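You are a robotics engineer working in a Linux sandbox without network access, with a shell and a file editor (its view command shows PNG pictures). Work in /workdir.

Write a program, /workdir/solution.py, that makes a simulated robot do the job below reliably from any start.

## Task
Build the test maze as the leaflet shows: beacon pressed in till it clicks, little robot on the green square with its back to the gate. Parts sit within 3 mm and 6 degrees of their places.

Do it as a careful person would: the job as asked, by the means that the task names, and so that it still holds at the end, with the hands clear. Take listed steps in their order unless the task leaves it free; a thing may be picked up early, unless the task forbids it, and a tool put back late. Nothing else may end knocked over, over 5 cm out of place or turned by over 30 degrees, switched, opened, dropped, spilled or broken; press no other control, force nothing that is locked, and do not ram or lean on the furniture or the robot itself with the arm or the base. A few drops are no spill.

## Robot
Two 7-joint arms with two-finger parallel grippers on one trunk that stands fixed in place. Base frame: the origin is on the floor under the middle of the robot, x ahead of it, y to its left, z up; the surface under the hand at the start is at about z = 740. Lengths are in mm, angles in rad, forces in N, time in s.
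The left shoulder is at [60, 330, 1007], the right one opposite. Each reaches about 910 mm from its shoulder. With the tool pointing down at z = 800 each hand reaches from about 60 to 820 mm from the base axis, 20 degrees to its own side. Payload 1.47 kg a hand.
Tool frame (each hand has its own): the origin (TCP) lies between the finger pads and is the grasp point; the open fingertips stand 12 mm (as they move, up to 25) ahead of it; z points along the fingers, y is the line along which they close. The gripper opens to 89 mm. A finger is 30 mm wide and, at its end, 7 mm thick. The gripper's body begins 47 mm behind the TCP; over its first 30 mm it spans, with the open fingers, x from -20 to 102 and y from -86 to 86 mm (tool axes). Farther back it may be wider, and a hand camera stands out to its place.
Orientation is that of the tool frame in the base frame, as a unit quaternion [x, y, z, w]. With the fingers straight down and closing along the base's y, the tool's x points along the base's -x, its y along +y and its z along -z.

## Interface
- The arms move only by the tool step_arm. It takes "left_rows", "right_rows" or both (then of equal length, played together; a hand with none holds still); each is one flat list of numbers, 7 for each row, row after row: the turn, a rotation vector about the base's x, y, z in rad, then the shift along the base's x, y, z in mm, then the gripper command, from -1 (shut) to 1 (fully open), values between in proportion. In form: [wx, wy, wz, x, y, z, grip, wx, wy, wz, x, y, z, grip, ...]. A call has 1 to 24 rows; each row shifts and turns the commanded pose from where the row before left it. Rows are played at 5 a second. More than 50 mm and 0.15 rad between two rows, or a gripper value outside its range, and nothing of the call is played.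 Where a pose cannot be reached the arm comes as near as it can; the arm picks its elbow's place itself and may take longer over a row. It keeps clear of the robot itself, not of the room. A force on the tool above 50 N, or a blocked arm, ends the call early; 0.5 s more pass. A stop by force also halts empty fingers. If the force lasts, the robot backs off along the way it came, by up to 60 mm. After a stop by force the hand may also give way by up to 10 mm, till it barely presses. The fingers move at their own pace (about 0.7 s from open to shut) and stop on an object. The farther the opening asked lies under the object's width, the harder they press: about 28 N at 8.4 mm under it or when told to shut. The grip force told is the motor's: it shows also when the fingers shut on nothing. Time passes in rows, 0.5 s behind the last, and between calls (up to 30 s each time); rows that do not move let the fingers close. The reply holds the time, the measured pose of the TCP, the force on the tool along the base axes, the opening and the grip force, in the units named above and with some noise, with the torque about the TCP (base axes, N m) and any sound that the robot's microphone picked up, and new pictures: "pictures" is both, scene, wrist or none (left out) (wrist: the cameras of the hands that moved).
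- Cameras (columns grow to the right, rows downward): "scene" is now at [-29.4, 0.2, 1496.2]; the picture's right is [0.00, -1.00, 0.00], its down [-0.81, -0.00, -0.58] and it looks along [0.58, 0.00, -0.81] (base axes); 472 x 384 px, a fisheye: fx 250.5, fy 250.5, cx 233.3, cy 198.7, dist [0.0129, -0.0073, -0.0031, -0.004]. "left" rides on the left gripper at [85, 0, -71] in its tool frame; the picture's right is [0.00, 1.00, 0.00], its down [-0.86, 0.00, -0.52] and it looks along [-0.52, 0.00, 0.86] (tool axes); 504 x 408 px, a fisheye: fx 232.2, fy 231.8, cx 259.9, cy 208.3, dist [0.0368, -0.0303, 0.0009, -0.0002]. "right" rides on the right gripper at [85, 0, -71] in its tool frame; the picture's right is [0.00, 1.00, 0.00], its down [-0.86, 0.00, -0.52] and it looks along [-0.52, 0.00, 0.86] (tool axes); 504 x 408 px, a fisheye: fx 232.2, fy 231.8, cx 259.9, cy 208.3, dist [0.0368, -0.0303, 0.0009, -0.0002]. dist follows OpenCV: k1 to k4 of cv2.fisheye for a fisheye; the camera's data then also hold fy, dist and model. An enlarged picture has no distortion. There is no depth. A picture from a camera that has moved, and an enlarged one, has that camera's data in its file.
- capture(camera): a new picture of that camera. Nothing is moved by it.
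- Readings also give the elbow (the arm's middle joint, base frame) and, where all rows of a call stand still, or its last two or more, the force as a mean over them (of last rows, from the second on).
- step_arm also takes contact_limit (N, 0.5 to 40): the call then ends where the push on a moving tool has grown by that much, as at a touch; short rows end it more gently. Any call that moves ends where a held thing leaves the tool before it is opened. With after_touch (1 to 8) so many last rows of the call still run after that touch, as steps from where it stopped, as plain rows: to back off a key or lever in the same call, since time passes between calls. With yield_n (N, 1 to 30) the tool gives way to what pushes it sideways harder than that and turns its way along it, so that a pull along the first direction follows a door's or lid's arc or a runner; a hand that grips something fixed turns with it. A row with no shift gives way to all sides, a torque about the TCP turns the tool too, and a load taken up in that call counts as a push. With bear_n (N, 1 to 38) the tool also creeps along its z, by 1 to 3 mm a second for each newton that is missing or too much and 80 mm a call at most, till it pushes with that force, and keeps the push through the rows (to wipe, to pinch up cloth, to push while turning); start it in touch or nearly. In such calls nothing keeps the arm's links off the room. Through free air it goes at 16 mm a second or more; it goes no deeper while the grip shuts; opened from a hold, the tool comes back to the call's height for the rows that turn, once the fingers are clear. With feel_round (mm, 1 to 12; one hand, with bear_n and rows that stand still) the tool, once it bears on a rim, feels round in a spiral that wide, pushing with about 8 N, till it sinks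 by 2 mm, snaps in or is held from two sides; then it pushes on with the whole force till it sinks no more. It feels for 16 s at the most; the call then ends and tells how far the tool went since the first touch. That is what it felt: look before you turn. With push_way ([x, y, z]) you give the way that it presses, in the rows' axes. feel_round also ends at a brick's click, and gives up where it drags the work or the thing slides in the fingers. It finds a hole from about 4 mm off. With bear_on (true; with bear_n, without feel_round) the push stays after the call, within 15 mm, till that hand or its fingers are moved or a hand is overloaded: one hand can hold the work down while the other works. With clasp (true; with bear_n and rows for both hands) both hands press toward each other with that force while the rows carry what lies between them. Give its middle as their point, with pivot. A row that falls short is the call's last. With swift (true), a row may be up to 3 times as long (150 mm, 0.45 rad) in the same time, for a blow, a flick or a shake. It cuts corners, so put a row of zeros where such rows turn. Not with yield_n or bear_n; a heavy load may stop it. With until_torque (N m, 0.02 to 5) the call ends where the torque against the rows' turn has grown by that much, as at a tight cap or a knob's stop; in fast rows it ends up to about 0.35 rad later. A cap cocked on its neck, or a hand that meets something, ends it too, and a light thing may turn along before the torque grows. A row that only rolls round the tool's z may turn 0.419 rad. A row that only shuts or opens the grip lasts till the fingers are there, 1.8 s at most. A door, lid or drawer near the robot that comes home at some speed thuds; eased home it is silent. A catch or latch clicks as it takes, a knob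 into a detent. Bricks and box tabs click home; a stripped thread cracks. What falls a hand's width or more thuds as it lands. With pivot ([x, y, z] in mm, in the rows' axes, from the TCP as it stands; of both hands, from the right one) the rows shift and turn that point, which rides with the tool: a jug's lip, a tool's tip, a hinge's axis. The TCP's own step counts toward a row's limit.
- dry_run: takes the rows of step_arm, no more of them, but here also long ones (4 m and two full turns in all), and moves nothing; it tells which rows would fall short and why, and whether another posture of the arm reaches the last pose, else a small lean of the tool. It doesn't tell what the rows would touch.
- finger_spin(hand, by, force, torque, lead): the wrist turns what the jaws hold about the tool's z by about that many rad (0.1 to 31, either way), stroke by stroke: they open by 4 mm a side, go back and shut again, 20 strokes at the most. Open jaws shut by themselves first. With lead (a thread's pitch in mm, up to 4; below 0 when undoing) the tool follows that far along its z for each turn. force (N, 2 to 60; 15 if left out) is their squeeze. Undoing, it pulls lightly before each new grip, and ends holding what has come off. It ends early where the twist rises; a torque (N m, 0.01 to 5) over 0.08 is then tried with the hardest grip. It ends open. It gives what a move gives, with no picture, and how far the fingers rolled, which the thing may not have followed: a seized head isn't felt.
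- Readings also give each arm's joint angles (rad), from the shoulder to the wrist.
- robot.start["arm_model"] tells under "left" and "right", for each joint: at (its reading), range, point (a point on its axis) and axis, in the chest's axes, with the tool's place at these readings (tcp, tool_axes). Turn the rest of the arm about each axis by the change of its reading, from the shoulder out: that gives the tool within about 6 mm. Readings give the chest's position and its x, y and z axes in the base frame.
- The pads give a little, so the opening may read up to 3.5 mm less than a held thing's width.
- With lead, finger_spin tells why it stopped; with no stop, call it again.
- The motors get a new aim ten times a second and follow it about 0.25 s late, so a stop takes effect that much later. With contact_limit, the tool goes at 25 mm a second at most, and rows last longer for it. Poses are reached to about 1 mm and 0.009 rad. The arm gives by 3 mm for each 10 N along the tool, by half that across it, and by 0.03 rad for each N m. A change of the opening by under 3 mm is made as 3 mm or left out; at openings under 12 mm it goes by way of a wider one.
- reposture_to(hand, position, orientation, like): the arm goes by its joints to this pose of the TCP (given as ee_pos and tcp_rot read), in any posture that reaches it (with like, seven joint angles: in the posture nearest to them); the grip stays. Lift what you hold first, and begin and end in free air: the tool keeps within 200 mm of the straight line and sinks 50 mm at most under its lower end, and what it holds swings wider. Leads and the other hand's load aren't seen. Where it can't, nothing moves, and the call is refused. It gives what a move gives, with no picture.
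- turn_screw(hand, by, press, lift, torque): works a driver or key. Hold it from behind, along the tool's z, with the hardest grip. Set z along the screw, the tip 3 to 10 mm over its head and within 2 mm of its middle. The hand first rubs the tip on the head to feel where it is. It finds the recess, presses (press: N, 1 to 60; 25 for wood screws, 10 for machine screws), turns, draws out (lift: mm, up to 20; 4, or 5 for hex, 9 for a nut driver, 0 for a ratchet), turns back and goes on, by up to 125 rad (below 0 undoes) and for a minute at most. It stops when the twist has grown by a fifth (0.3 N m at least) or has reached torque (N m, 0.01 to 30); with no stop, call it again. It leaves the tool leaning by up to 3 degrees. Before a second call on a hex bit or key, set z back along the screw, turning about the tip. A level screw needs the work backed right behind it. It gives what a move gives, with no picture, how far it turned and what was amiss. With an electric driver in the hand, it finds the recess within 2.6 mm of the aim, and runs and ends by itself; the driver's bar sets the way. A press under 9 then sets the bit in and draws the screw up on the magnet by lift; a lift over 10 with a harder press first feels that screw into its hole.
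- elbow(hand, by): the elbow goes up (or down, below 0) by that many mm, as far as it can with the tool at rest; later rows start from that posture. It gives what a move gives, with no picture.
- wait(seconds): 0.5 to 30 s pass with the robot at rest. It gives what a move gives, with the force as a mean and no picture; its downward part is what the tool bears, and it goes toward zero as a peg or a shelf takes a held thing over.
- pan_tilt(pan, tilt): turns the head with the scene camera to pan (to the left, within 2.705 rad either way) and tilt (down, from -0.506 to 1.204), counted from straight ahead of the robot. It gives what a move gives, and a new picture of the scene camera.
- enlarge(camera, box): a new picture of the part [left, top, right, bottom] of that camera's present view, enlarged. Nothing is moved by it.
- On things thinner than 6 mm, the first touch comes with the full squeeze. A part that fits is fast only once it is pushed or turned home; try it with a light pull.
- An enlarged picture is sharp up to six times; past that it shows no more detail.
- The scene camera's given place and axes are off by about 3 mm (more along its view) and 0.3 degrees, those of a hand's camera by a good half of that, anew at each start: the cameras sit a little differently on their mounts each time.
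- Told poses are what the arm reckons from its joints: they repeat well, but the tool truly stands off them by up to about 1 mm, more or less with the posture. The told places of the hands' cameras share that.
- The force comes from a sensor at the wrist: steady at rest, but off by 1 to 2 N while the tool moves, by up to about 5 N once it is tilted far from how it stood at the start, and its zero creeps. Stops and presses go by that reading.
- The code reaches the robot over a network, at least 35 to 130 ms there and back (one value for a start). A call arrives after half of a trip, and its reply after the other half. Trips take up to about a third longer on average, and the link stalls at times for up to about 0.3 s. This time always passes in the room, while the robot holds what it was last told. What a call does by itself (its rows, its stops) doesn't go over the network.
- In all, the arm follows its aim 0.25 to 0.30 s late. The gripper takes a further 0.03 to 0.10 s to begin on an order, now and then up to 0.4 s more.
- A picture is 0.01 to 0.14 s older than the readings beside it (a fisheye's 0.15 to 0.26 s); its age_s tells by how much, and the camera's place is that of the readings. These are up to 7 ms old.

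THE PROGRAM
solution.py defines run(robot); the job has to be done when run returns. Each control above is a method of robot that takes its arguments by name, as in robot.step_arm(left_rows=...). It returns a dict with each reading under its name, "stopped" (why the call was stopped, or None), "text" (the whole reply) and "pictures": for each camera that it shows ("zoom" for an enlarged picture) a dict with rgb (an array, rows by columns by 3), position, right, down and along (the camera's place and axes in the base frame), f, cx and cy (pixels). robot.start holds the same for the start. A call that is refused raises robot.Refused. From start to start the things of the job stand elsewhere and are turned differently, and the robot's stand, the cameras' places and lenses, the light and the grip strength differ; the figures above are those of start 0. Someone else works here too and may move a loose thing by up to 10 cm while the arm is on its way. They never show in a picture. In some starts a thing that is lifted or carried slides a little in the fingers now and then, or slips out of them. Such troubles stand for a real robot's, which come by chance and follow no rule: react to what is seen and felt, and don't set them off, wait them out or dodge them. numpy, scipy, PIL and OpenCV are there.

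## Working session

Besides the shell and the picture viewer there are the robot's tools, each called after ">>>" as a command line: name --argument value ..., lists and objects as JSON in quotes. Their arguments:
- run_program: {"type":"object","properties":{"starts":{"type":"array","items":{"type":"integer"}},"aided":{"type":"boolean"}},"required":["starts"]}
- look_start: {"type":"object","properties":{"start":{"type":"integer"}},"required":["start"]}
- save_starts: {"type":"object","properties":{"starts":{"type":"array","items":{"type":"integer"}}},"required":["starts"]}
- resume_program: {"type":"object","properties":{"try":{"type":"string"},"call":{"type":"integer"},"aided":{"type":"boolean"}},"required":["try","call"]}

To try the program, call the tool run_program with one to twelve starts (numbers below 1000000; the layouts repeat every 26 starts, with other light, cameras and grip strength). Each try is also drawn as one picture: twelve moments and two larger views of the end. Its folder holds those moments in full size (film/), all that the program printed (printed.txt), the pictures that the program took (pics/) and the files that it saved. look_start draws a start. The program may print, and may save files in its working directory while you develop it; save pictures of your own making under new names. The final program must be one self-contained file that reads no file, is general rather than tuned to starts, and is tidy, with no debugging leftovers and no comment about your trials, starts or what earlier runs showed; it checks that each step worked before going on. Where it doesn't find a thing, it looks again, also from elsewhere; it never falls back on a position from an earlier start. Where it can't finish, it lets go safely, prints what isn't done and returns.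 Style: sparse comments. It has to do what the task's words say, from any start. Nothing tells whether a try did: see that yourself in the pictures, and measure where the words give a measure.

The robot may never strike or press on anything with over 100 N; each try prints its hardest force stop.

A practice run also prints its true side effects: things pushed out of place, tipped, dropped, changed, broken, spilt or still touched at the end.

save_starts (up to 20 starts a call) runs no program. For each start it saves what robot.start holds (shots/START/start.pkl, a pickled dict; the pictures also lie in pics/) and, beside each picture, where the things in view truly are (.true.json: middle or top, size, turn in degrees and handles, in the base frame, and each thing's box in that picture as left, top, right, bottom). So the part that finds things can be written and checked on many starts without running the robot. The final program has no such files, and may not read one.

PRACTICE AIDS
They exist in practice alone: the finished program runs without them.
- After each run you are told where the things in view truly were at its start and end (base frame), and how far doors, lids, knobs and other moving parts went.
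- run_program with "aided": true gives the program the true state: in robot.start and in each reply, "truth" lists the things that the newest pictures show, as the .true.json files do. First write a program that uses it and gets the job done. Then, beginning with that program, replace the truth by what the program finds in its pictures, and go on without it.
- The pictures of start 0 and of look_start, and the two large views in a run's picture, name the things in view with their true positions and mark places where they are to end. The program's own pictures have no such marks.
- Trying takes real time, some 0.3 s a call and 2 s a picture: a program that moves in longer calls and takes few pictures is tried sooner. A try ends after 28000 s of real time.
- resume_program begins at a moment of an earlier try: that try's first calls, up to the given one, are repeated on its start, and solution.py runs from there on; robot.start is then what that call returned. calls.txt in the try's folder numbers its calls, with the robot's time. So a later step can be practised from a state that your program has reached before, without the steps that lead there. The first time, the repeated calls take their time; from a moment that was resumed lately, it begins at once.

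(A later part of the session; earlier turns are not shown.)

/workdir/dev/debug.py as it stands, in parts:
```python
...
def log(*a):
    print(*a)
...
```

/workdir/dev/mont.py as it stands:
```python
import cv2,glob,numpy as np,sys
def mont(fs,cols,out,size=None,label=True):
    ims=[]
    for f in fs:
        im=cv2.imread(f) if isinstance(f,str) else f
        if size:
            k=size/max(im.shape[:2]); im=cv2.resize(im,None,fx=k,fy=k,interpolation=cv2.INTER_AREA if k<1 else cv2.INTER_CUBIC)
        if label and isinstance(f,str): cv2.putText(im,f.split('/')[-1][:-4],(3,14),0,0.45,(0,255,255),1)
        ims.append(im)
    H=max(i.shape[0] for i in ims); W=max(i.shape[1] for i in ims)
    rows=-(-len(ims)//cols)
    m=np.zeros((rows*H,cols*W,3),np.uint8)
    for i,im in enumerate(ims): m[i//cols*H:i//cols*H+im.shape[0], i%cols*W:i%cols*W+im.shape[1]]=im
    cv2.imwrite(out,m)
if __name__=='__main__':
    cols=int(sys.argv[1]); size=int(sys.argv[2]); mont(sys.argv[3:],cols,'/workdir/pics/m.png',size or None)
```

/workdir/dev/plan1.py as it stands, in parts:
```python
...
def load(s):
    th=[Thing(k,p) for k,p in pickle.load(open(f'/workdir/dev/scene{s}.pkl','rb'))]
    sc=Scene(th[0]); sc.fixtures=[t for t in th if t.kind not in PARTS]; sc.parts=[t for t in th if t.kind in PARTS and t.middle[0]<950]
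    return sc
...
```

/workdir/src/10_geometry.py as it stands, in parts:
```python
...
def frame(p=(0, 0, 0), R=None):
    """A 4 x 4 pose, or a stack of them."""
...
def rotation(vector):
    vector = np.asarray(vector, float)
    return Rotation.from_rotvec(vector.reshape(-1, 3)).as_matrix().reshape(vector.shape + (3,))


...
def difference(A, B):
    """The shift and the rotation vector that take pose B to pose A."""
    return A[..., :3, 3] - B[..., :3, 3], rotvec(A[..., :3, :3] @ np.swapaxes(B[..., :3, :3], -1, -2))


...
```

```bash
cd /workdir && ls runs | head -30; cat runs/013_start0/calls.txt | cut -c1-150 | sed -n 1,170p | awk 'NR%1==0' | cut -c1-90 | head -90
```

```text
002_start1
003_start0
004_start0
005_start0
006_start0
007_start10
007_start2
007_start4
007_start5
007_start6
007_start8
008_start0
008_start1
008_start3
008_start7
008_start9
009_start0
010_start0
011_start27
011_start28
011_start29
011_start30
011_start31
011_start32
011_start33
011_start34
011_start35
011_start36
011_start37
011_start38
1 2.5 s reposture_to
2 4.9 s reposture_to
3 6.1 s pan_tilt
4 6.2 s enlarge
5 6.3 s enlarge
6 6.4 s enlarge
7 6.5 s enlarge
8 6.6 s enlarge
9 6.7 s enlarge
10 6.8 s enlarge
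11 6.9 s enlarge
12 12.6 s reposture_to
13 14.6 s step_arm
14 14.7 s enlarge
15 14.8 s enlarge
16 15.1 s enlarge
17 15.2 s enlarge
18 15.3 s enlarge
19 15.4 s enlarge
20 15.5 s enlarge
21 15.6 s enlarge
22 18.3 s reposture_to
23 19.5 s step_arm
24 19.6 s enlarge
25 19.7 s enlarge
26 19.8 s enlarge
27 21.7 s reposture_to
28 25.0 s reposture_to
29 27.0 s step_arm
30 27.1 s enlarge
31 27.2 s enlarge
32 27.4 s enlarge
33 27.5 s enlarge
34 27.6 s enlarge
35 27.7 s enlarge
36 27.8 s enlarge
37 27.9 s enlarge
38 30.4 s reposture_to
39 31.6 s step_arm
40 31.8 s enlarge
41 31.9 s enlarge
42 31.9 s enlarge
43 58.8 s reposture_to
44 61.0 s reposture_to
45 62.3 s step_arm
46 62.4 s enlarge
47 64.8 s step_arm
48 66.7 s step_arm
49 66.8 s enlarge
50 68.4 s step_arm
51 71.6 s step_arm
52 72.9 s step_arm
53 74.3 s step_arm
54 78.8 s step_arm
55 81.0 s reposture_to
56 82.0 s step_arm
57 82.1 s enlarge
58 82.2 s enlarge
59 83.8 s step_arm
60 87.0 s step_arm
61 88.3 s step_arm
62 89.5 s step_arm
63 90.7 s step_arm
64 90.8 s enlarge
65 90.9 s enlarge
66 92.6 s step_arm
67 93.8 s step_arm
68 95.0 s step_arm
69 96.2 s step_arm
70 97.5 s step_arm
71 98.7 s step_arm
72 99.9 s step_arm
73 101.1 s step_arm
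74 104.0 s step_arm
75 105.4 s step_arm
76 108.5 s step_arm
77 110.3 s step_arm
78 110.4 s enlarge
79 110.5 s enlarge
80 113.9 s reposture_to
81 115.9 s step_arm
82 116.0 s enlarge
83 118.0 s step_arm
84 119.6 s step_arm
85 119.7 s enlarge
86 121.2 s step_arm
87 124.4 s step_arm
88 125.7 s step_arm
89 127.3 s step_arm
90 131.7 s step_arm
```

```bash
cd /workdir && ls runs/007_start2/pics | head -40; ls runs/013_start0/ runs/013_start0/film | head -70; python3 - <<'E'
import pickle
L=pickle.load(open('runs/013_start0/log.pkl','rb'))
for i in range(148,len(L)):
    n,kw,r=L[i]
    print(i,n,str({k:(v if not isinstance(v,list) else len(v)) for k,v in kw.items()}))
    if isinstance(r,dict) and n!='enlarge': print('    ',r['stopped'],'|',r['text'][:700].replace('\n',' ; '))
E
```

```text
000_left.json
000_left.png
000_right.json
000_right.png
000_scene.json
000_scene.png
002_scene.json
002_scene.png
003_zoom.json
003_zoom.png
004_zoom.json
004_zoom.png
005_zoom.json
005_zoom.png
006_zoom.json
006_zoom.png
007_zoom.json
007_zoom.png
008_zoom.json
008_zoom.png
009_zoom.json
009_zoom.png
010_zoom.json
010_zoom.png
011_zoom.json
011_zoom.png
013_left.json
013_left.png
014_zoom.json
014_zoom.png
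015_zoom.json
015_zoom.png
016_zoom.json
016_zoom.png
017_zoom.json
017_zoom.png
018_zoom.json
018_zoom.png
019_zoom.json
019_zoom.png
runs/013_start0/:
calls.txt
film
film.png
k001_survey.jpg
k001_survey1.jpg
k001_survey2.jpg
k001_survey3.jpg
k001_survey4.jpg
k002_inspect.jpg
k003_inspect.jpg
k004_load.jpg
k005_aim.jpg
k006_load.jpg
k007_aim.jpg
k008_placed.jpg
k009_inspect.jpg
k010_inspect.jpg
k011_load.jpg
k012_aim.jpg
k013_load.jpg
k014_aim.jpg
k015_placed.jpg
k016_inspect.jpg
k017_inspect.jpg
k018_load.jpg
k019_aim.jpg
k020_load.jpg
k021_aim.jpg
k022_placed.jpg
k023_inspect.jpg
k024_inspect.jpg
log.pkl
pics
printed.txt
solution.py

runs/013_start0/film:
00_0s.png
01_18s.png
02_30s.png
03_72s.png
04_84s.png
05_101s.png
06_116s.png
07_140s.png
08_156s.png
09_185s.png
10_214s.png
11_238s.png
148 step_arm {'left_rows': 91, 'contact_limit': 5}
     None | clock: 223.0 ; left_ee_pos: [752.3, 238.0, 785.3] ; left_tcp_rot: [0.972, -0.198, 0.127, 0.026] ; left_wrist_force: [-0.1, 0.7, -0.8] ; left_ft_torque: [-0.12, -0.03, -0.02] ; left_width: 31.5 ; left_grasp_force: 0.1 ; left_joint angles: [0.072, 0.831, 0.059, 1.44, 0.054, 0.623, -0.335] ; left_elbow: [311.0, 309.2, 1165.9] ; right_ee_pos: [230.9, -479.1, 1119.7] ; right_tcp_rot: [0.707, 0.707, 0.001, -0.001] ; right_wrist_force: [0.1, 0.2, 0.3] ; right_ft_torque: [-0.01, 0.03, 0.01] ; right_width: 88.8 ; right_grasp_force: 0.0 ; right_joint angles: [-0.019, -0.916, -0.347, 2.246, -0.278, 1.773, -1.864] ; right_elbow: [-142.9, -344.0, 1225.0] ; left joints allow a turn about the tool's z of: [3.142, -3.84] ; chest position: [0.
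149 step_arm {'left_rows': 21}
     None | clock: 224.2 ; left_ee_pos: [752.8, 237.8, 786.1] ; left_tcp_rot: [0.972, -0.198, 0.128, 0.026] ; left_wrist_force: [-0.1, 0.5, -0.6] ; left_mean force: [0.09, 0.81, -0.48] ; left_ft_torque: [-0.1, -0.02, -0.03] ; left_width: 31.5 ; left_grasp_force: 0.0 ; left_joint angles: [0.073, 0.831, 0.059, 1.436, 0.054, 0.625, -0.335] ; left_elbow: [311.0, 309.2, 1165.9] ; right_ee_pos: [230.8, -479.1, 1119.7] ; right_tcp_rot: [0.707, 0.707, 0.001, -0.001] ; right_wrist_force: [-0.1, 0.2, 0.3] ; right_mean force: [0.0, 0.18, 0.31] ; right_ft_torque: [-0.01, 0.0, 0.01] ; right_width: 88.8 ; right_grasp_force: 0.0 ; right_joint angles: [-0.019, -0.916, -0.349, 2.246, -0.278, 1.773, -1.864] ; right_elbow: [-142.9, -344.0, 1225.0] ; left join
150 step_arm {'left_rows': 21}
     None | clock: 225.7 ; left_ee_pos: [752.8, 237.7, 786.2] ; left_tcp_rot: [0.972, -0.198, 0.128, 0.026] ; left_wrist_force: [0.2, 0.6, -0.7] ; left_mean force: [0.09, 0.57, -0.46] ; left_ft_torque: [-0.1, 0.02, -0.04] ; left_width: 16.0 ; left_grasp_force: 26.4 ; left_joint angles: [0.073, 0.831, 0.059, 1.436, 0.054, 0.625, -0.335] ; left_elbow: [311.0, 309.2, 1165.9] ; right_ee_pos: [230.8, -479.1, 1119.7] ; right_tcp_rot: [0.707, 0.707, 0.001, -0.001] ; right_wrist_force: [0.0, 0.1, 0.4] ; right_mean force: [0.02, 0.17, 0.32] ; right_ft_torque: [0.0, 0.02, 0.01] ; right_width: 88.8 ; right_grasp_force: 0.1 ; right_joint angles: [-0.019, -0.916, -0.347, 2.246, -0.278, 1.773, -1.864] ; right_elbow: [-142.9, -344.0, 1225.0] ; left joints
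151 step_arm {'left_rows': 133}
     None | clock: 230.1 ; left_ee_pos: [753.1, 237.4, 891.0] ; left_tcp_rot: [0.972, -0.198, 0.128, 0.026] ; left_wrist_force: [0.2, 0.9, -0.5] ; left_ft_torque: [-0.15, 0.02, -0.06] ; left_width: 16.0 ; left_grasp_force: 26.2 ; left_joint angles: [0.072, 0.681, 0.059, 1.375, 0.049, 0.836, -0.316] ; left_elbow: [284.0, 311.0, 1201.8] ; right_ee_pos: [230.8, -479.1, 1119.7] ; right_tcp_rot: [0.707, 0.707, 0.001, -0.001] ; right_wrist_force: [0.0, 0.1, 0.4] ; right_ft_torque: [0.01, 0.02, 0.01] ; right_width: 88.8 ; right_grasp_force: 0.1 ; right_joint angles: [-0.019, -0.916, -0.347, 2.246, -0.278, 1.773, -1.864] ; right_elbow: [-142.9, -344.0, 1225.0] ; left joints allow a turn about the tool's z of: [3.142, -3.665] ; chest position: [-0
152 reposture_to {'hand': 'left', 'position': 3, 'like': 7, 'orientation': 4}
     stopped (left hand): the held thing left the tool; the commanded pose is now the measured one | clock: 231.8 ; left_ee_pos: [698.0, 64.2, 889.6] ; left_tcp_rot: [0.991, -0.064, 0.121, 0.01] ; left_wrist_force: [-2.2, -3.0, -0.9] ; left_ft_torque: [0.19, -0.25, 0.03] ; left_width: 5.7 ; left_grasp_force: 0.0 ; left_joint angles: [0.386, 0.661, 0.033, 1.405, -0.11, 0.843, 0.342] ; left_elbow: [264.0, 245.2, 1206.2] ; right_ee_pos: [230.1, -480.5, 1119.3] ; right_tcp_rot: [0.708, 0.706, 0.001, -0.001] ; right_wrist_force: [-0.2, -1.2, -0.3] ; right_ft_torque: [0.14, -0.01, 0.0] ; right_width: 88.8 ; right_grasp_force: 0.0 ; right_joint angles: [-0.019, -0.916, -0.349, 2.246, -0.279, 1.773, -1.864] ; right_elbow: [-142.9, -344.0, 1225.0] ; chest position: [-0.2, -0.9, 1007.1] ; chest axes: [[1.0, -0.0003, 0.0002], [0.0003, 1
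153 reposture_to {'hand': 'left', 'position': 3, 'like': 7, 'orientation': 4}
     None | clock: 234.6 ; left_ee_pos: [535.2, 362.3, 1105.7] ; left_tcp_rot: [0.91, -0.399, 0.032, -0.104] ; left_wrist_force: [-0.1, 0.5, 0.1] ; left_ft_torque: [-0.08, -0.01, -0.01] ; left_width: 5.7 ; left_grasp_force: 0.1 ; left_joint angles: [0.152, -0.126, -0.131, 1.826, -0.19, 1.304, -0.768] ; left_elbow: [76.0, 335.0, 1304.1] ; right_ee_pos: [230.7, -479.1, 1119.8] ; right_tcp_rot: [0.707, 0.707, 0.001, -0.001] ; right_wrist_force: [-0.1, 0.1, 0.2] ; right_ft_torque: [0.01, 0.0, 0.0] ; right_width: 88.8 ; right_grasp_force: 0.1 ; right_joint angles: [-0.019, -0.916, -0.347, 2.246, -0.278, 1.773, -1.864] ; right_elbow: [-142.9, -344.0, 1224.2] ; chest position: [-0.0, 0.1, 1007.0] ; chest axes: [[1.0, 0.0, 0.0], [0.0, 1.0, 0.0], 
154 reposture_to {'hand': 'left', 'position': 3, 'like': 7, 'orientation': 4}
     None | clock: 236.6 ; left_ee_pos: [230.5, 479.5, 1120.1] ; left_tcp_rot: [0.708, -0.706, -0.001, -0.001] ; left_wrist_force: [0.1, 0.8, -0.1] ; left_ft_torque: [-0.11, 0.02, 0.0] ; left_width: 5.7 ; left_grasp_force: 0.0 ; left_joint angles: [-0.016, -0.918, -0.347, 2.244, -0.281, 1.775, -1.861] ; left_elbow: [-142.9, 345.0, 1223.9] ; right_ee_pos: [230.7, -479.0, 1119.8] ; right_tcp_rot: [0.707, 0.707, 0.001, -0.001] ; right_wrist_force: [0.0, 0.0, 0.5] ; right_ft_torque: [0.03, 0.0, 0.01] ; right_width: 88.8 ; right_grasp_force: 0.0 ; right_joint angles: [-0.019, -0.916, -0.347, 2.246, -0.278, 1.773, -1.864] ; right_elbow: [-143.0, -343.8, 1225.1] ; chest position: [-0.0, 0.1, 1007.0] ; chest axes: [[1.0, 0.0001, 0.0], [-0.0001, 1
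155 reposture_to {'hand': 'right', 'position': 3, 'like': 7, 'orientation': 4}
     None | clock: 238.2 ; left_ee_pos: [230.3, 479.3, 1119.8] ; left_tcp_rot: [0.708, -0.706, -0.001, 0.0] ; left_wrist_force: [0.0, 0.6, -0.2] ; left_ft_torque: [-0.09, 0.02, 0.0] ; left_width: 5.7 ; left_grasp_force: 0.1 ; left_joint angles: [-0.016, -0.916, -0.347, 2.246, -0.281, 1.775, -1.859] ; left_elbow: [-142.9, 345.0, 1223.9] ; right_ee_pos: [230.6, -480.0, 1120.0] ; right_tcp_rot: [0.707, 0.707, 0.001, -0.001] ; right_wrist_force: [-0.2, 0.1, 0.2] ; right_ft_torque: [0.01, -0.03, 0.0] ; right_width: 88.8 ; right_grasp_force: 0.0 ; right_joint angles: [-0.019, -0.915, -0.351, 2.244, -0.279, 1.773, -1.866] ; right_elbow: [-142.1, -344.1, 1224.9] ; chest position: [-0.0, 0.1, 1007.0] ; chest axes: [[1.0, 0.0, 0.0], [0.0, 1.0, 0.0]
```

```bash
cd /workdir && python3 - <<'E'
import pickle
L=pickle.load(open('runs/013_start0/log.pkl','rb'))
print(L[152][2]['text'][600:])
print([k for k in L[152][2]])
import re
for i,(n,kw,r) in enumerate(L):
    if isinstance(r,dict) and 'text' in r:
        lines=[l for l in r['text'].split('\n') if not re.match(r'(clock|left|right|chest|head)',l)]
        if lines and n!='enlarge': print(i,n,lines)
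E
cp runs/007_start2/pics/011_zoom.png pics/a.png; python3 -c "
import cv2;print(cv2.imread('/workdir/pics/a.png').shape)"
```

```text
-344.0, 1225.0]
chest position: [-0.2, -0.9, 1007.1]
chest axes: [[1.0, -0.0003, 0.0002], [0.0003, 1.0, 0.0009], [-0.0002, -0.0009, 1.0]]
head pan, tilt: [-0.002, 0.799]
stopped (left hand): the held thing left the tool; the commanded pose is now the measured one
['stopped', 'text', 'clock', 'left_ee_pos', 'left_tcp_rot', 'left_wrist_force', 'left_ft_torque', 'left_width', 'left_grasp_force', 'left_joint angles', 'left_elbow', 'right_ee_pos', 'right_tcp_rot', 'right_wrist_force', 'right_ft_torque', 'right_width', 'right_grasp_force', 'right_joint angles', 'right_elbow', 'chest position', 'chest axes', 'head pan, tilt', 'stopped (left hand)', 'pictures']
74 step_arm ["stopped in row 9 (left hand): the force on the tool changed by as much as was asked; the commanded pose now lies on the row's line, as far along as the tool got"]
102 step_arm ["stopped in row 6 (left hand): the force on the tool changed by as much as was asked; the commanded pose now lies on the row's line, as far along as the tool got"]
103 step_arm ["stopped in row 7 (left hand): the force on the tool changed by as much as was asked; the commanded pose now lies on the row's line, as far along as the tool got"]
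133 step_arm ["stopped in row 9 (left hand): the force on the tool changed by as much as was asked; the commanded pose now lies on the row's line, as far along as the tool got"]
152 reposture_to ['stopped (left hand): the held thing left the tool; the commanded pose is now the measured one']
(472, 472, 3)
```

View /workdir/pics/a.png

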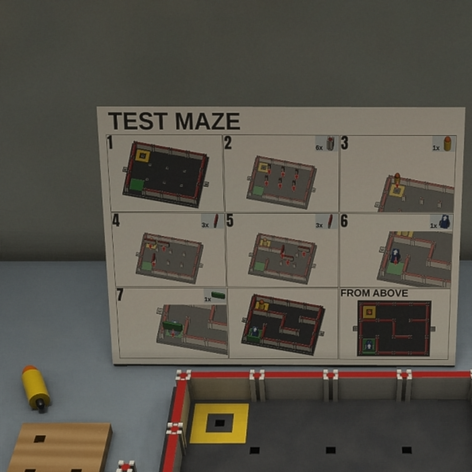

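```bash
cd /workdir && cat > dev/c13.py <<'E'
exec(open('/workdir/dev/lib.py').read())
L=pickle.load(open(sys.argv[1]+'/log.pkl','rb'))
cmd=None
def pose(r): return frame(r['left_ee_pos'],Rotation.from_quat(r['left_tcp_rot']).as_matrix())
prev=None;E=[]
for i,(n,kw,r) in enumerate(L):
    if n=='reposture_to' and kw['hand']=='left':
        cmd=frame(kw['position'],Rotation.from_quat(kw['orientation']).as_matrix()); mv=None
    elif n=='step_arm' and 'left_rows' in kw and cmd is not None:
        rows=np.array(kw['left_rows']).reshape(-1,7)
        for row in rows:
            cmd=frame(cmd[:3,3]+row[3:6],rotation(row[:3])@cmd[:3,:3])
        mv=rows[:,3:6].sum(0)
        if r['stopped']: cmd=None; continue
    else: continue
    s,t=difference(pose(r),cmd)
    if i>40: print(i,n[:4],'mv',mv,'err',s,np.degrees(t))
E
python3 dev/c13.py runs/013_start0 | cut -c1-130
```

```text
44 repo mv None err [ 0.01 -0.01  0.26] [-0.03 -0.11 -0.  ]
45 step mv [0. 0. 0.] err [-0.09  0.09  0.26] [-0.03 -0.11 -0.  ]
47 step mv [3.18 0.95 0.  ] err [0.32 0.33 0.26] [-0.07 -0.22 -0.11]
48 step mv [ -0.42  -0.24 -36.3 ] err [ 0.04 -0.42  0.05] [-0.13  0.03 -0.21]
50 step mv [-0.4   0.82  0.  ] err [-0.16  0.06 -0.25] [-0.2  -0.2   0.14]
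51 step mv [  0.21  -0.48 -37.44] err [-0.47  0.44 -0.11] [-0.25  0.03  0.03]
52 step mv [ 0.31 -0.38 -0.14] err [ 0.23  0.01 -0.07] [-0.3   0.27 -0.08]
53 step mv [0. 0. 0.] err [ 0.13  0.11 -0.07] [-0.3   0.27 -0.08]
54 step mv [  0.16   0.27 104.99] err [-0.44 -0.26 -0.96] [-0.3   0.27 -0.08]
55 repo mv None err [-0.29  0.07  0.24] [-0.34 -0.   -0.19]
56 step mv [0. 0. 0.] err [-0.19  0.17  0.14] [-0.11 -0.   -0.08]
59 step mv [ 2.92  0.27 -0.02] err [ 0.48 -0.1   0.36] [-0.12 -0.03 -0.24]
60 step mv [ -0.68   0.27 -85.99] err [-0.44 -0.28  0.15] [-0.12 -0.05  0.07]
61 step mv [0.92 0.17 0.21] err [-0.17 -0.45  0.04] [-0.02  0.04 -0.09]
62 step mv [-0.28  0.17  0.11] err [ 0.11 -0.63 -0.07] [ 0.09  0.13 -0.25]
63 step mv [-0.28  0.17  0.11] err [-0.81 -0.6   0.02] [0.2  0.11 0.05]
66 step mv [0.83 0.19 0.28] err [-0.45 -0.79  0.64] [ 0.28 -0.3  -0.18]
67 step mv [-0.37  0.19 -0.62] err [-0.08  0.13  0.26] [ 0.36 -0.25  0.04]
68 step mv [-0.37 -0.91  0.38] err [-1.11  0.34 -0.21] [-0.13 -0.21 -0.18]
69 step mv [ 1.03 -0.21  0.48] err [-0.74  0.06  0.41] [-0.05 -0.16  0.04]
70 step mv [-0.37  0.29 -0.62] err [-0.48 -0.03 -0.07] [-0.09 -0.11 -0.19]
71 step mv [-0.27  0.09  0.48] err [-0.41 -0.31  0.46] [-0.12 -0.07  0.04]
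72 step mv [-0.07  0.29 -0.52] err [-0.44 -0.5   0.68] [-0.16 -0.02 -0.19]
73 step mv [ 0.03  0.19 -0.22] err [-0.27  0.51  0.71] [-0.08  0.02  0.04]
80 repo mv None err [-0.15 -1.63 -0.05] [-0.13 -0.1  -0.13]
81 step mv [0. 0. 0.] err [-0.15  0.07  0.05] [-0.13 -0.1  -0.13]
83 step mv [0.46 1.47 0.  ] err [ 0.29  0.09 -0.25] [-0.27 -0.22 -0.16]
84 step mv [ -0.44  -0.02 -35.86] err [ 0.03  0.12 -0.19] [ 0.1   0.08 -0.19]
86 step mv [-0.07 -0.98  0.  ] err [0.2  0.4  0.11] [-0.02  0.05  0.13]
87 step mv [ -0.17  -0.28 -38.47] err [ 0.16  0.48 -0.62] [-0.13  0.03 -0.  ]
88 step mv [ 0.03 -0.08  0.73] err [ 0.23  0.56 -1.05] [-0.25  0.01 -0.14]
89 step mv [0. 0. 0.] err [ 0.13  0.56 -1.05] [-0.25  0.01  0.32]
90 step mv [  0.04   0.21 105.2 ] err [ 0.79  0.35 -1.35] [-0.25  0.01  0.32]
91 repo mv None err [0.52 0.03 0.2 ] [0.01 0.03 0.12]
92 step mv [0. 0. 0.] err [ 0.12 -0.17  0.2 ] [0.01 0.03 0.  ]
95 step mv [ 1.17 -1.73 -0.06] err [ 0.05  0.56 -0.04] [ 0.2  -0.12  0.22]
96 step mv [  0.07  -0.73 -85.47] err [-0.22  0.38 -0.47] [-0.07 -0.16 -0.03]
97 step mv [0.27 0.17 0.43] err [ 0.21 -0.09 -0.9 ] [-0.1  -0.21 -0.04]
98 step mv [-0.43  0.47  0.43] err [-0.45 -0.76 -0.03] [-0.14 -0.25 -0.05]
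99 step mv [ 0.67  0.67 -0.87] err [-0.12 -0.24 -0.45] [-0.18 -0.29 -0.07]
110 repo mv None err [-0.41  0.39  0.25] [-0.05 -0.26  0.01]
111 step mv [0. 0. 0.] err [-0.01  0.09  0.25] [-0.01 -0.16  0.02]
113 step mv [-0.72 -0.9   0.  ] err [-0.39 -0.01  0.25] [-0.02 -0.31 -0.13]
114 step mv [  0.38   0.1  -36.55] err [ 0.13 -0.41  0.2 ] [-0.06  0.02  0.12]
116 step mv [-0.85  0.48  0.  ] err [-0.42  0.41 -0.1 ] [-0.09 -0.27  0.08]
117 step mv [ 0.55 -0.82  0.3 ] err [-0.16  0.03 -0.1 ] [-0.17 -0.07  0.07]
118 step mv [ -0.25   0.38 -38.2 ] err [ 0.49 -0.35  0.89] [-0.16  0.11 -0.05]
119 step mv [-0.65  0.38 -1.  ] err [ 0.14 -0.03  0.09] [-0.2  -0.19 -0.19]
120 step mv [ 0.35 -0.32  0.8 ] err [-0.11 -0.4   0.78] [-0.09 -0.18  0.03]
121 step mv [ 0.25  0.38 -0.7 ] err [-0.45 -0.68  0.28] [ 0.01 -0.18  0.26]
122 step mv [0. 0. 0.] err [ 0.65 -0.68  0.68] [ 0.16 -0.33 -0.27]
123 step mv [ -0.33  -0.36 104.88] err [ 0.57 -0.13  0.39] [ 0.09 -0.19 -0.26]
124 repo mv None err [-0.16  0.31  0.66] [ 0.18 -0.02 -0.21]
125 step mv [0. 0. 0.] err [-0.16  0.21  0.56] [ 0.18 -0.02 -0.21]
128 step mv [ 0.07 -1.73  0.06] err [-0.14  0.04  0.6 ] [-0.15  0.16  0.14]
129 step mv [ -0.03   0.17 -86.98] err [0.19 0.06 0.09] [ 0.05 -0.24 -0.01]
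130 step mv [-0.33 -0.03  0.52] err [0.01 0.09 0.07] [ 0.25 -0.07 -0.16]
139 repo mv None err [ 0.28  0.93 -0.07] [0.13 0.04 0.23]
140 step mv [0. 0. 0.] err [ 0.38 -0.07 -0.17] [0.03 0.04 0.08]
142 step mv [3.07 0.22 0.  ] err [-0.4  -0.59  0.13] [ 0.04  0.05 -0.  ]
143 step mv [  0.78   0.52 -36.58] err [-0.07 -0.71  0.3 ] [ 0.05  0.06 -0.09]
145 step mv [-0.71  0.22  0.  ] err [-0.56  0.18  0.4 ] [ 0.05  0.06 -0.23]
146 step mv [ 0.49 -0.88 -0.1 ] err [ 0.55 -0.24  0.1 ] [0.09 0.05 0.19]
147 step mv [-1.11  0.42  0.3 ] err [ 0.56 -0.56  0.  ] [0.1  0.06 0.04]
148 step mv [ -0.01   0.32 -37.98] err [-0.13 -0.48 -0.21] [ 0.13  0.17 -0.11]
149 step mv [ 0.69 -0.08  0.22] err [-0.32 -0.6   0.37] [ 0.13  0.17 -0.26]
150 step mv [0. 0. 0.] err [-0.32 -0.7   0.47] [ 0.13  0.17 -0.26]
151 step mv [ -0.01  -0.01 104.64] err [-0.01 -0.99  0.63] [ 0.13  0.17 -0.26]
152 repo mv None err [31.99 61.37 -1.27] [-0.14  1.28 -7.56]
153 repo mv None err [ 0.35 -0.73  0.34] [ 0.08 -0.14 -0.05]
154 repo mv None err [ 0.5 -0.5  0.1] [0.16 0.   0.16]
```

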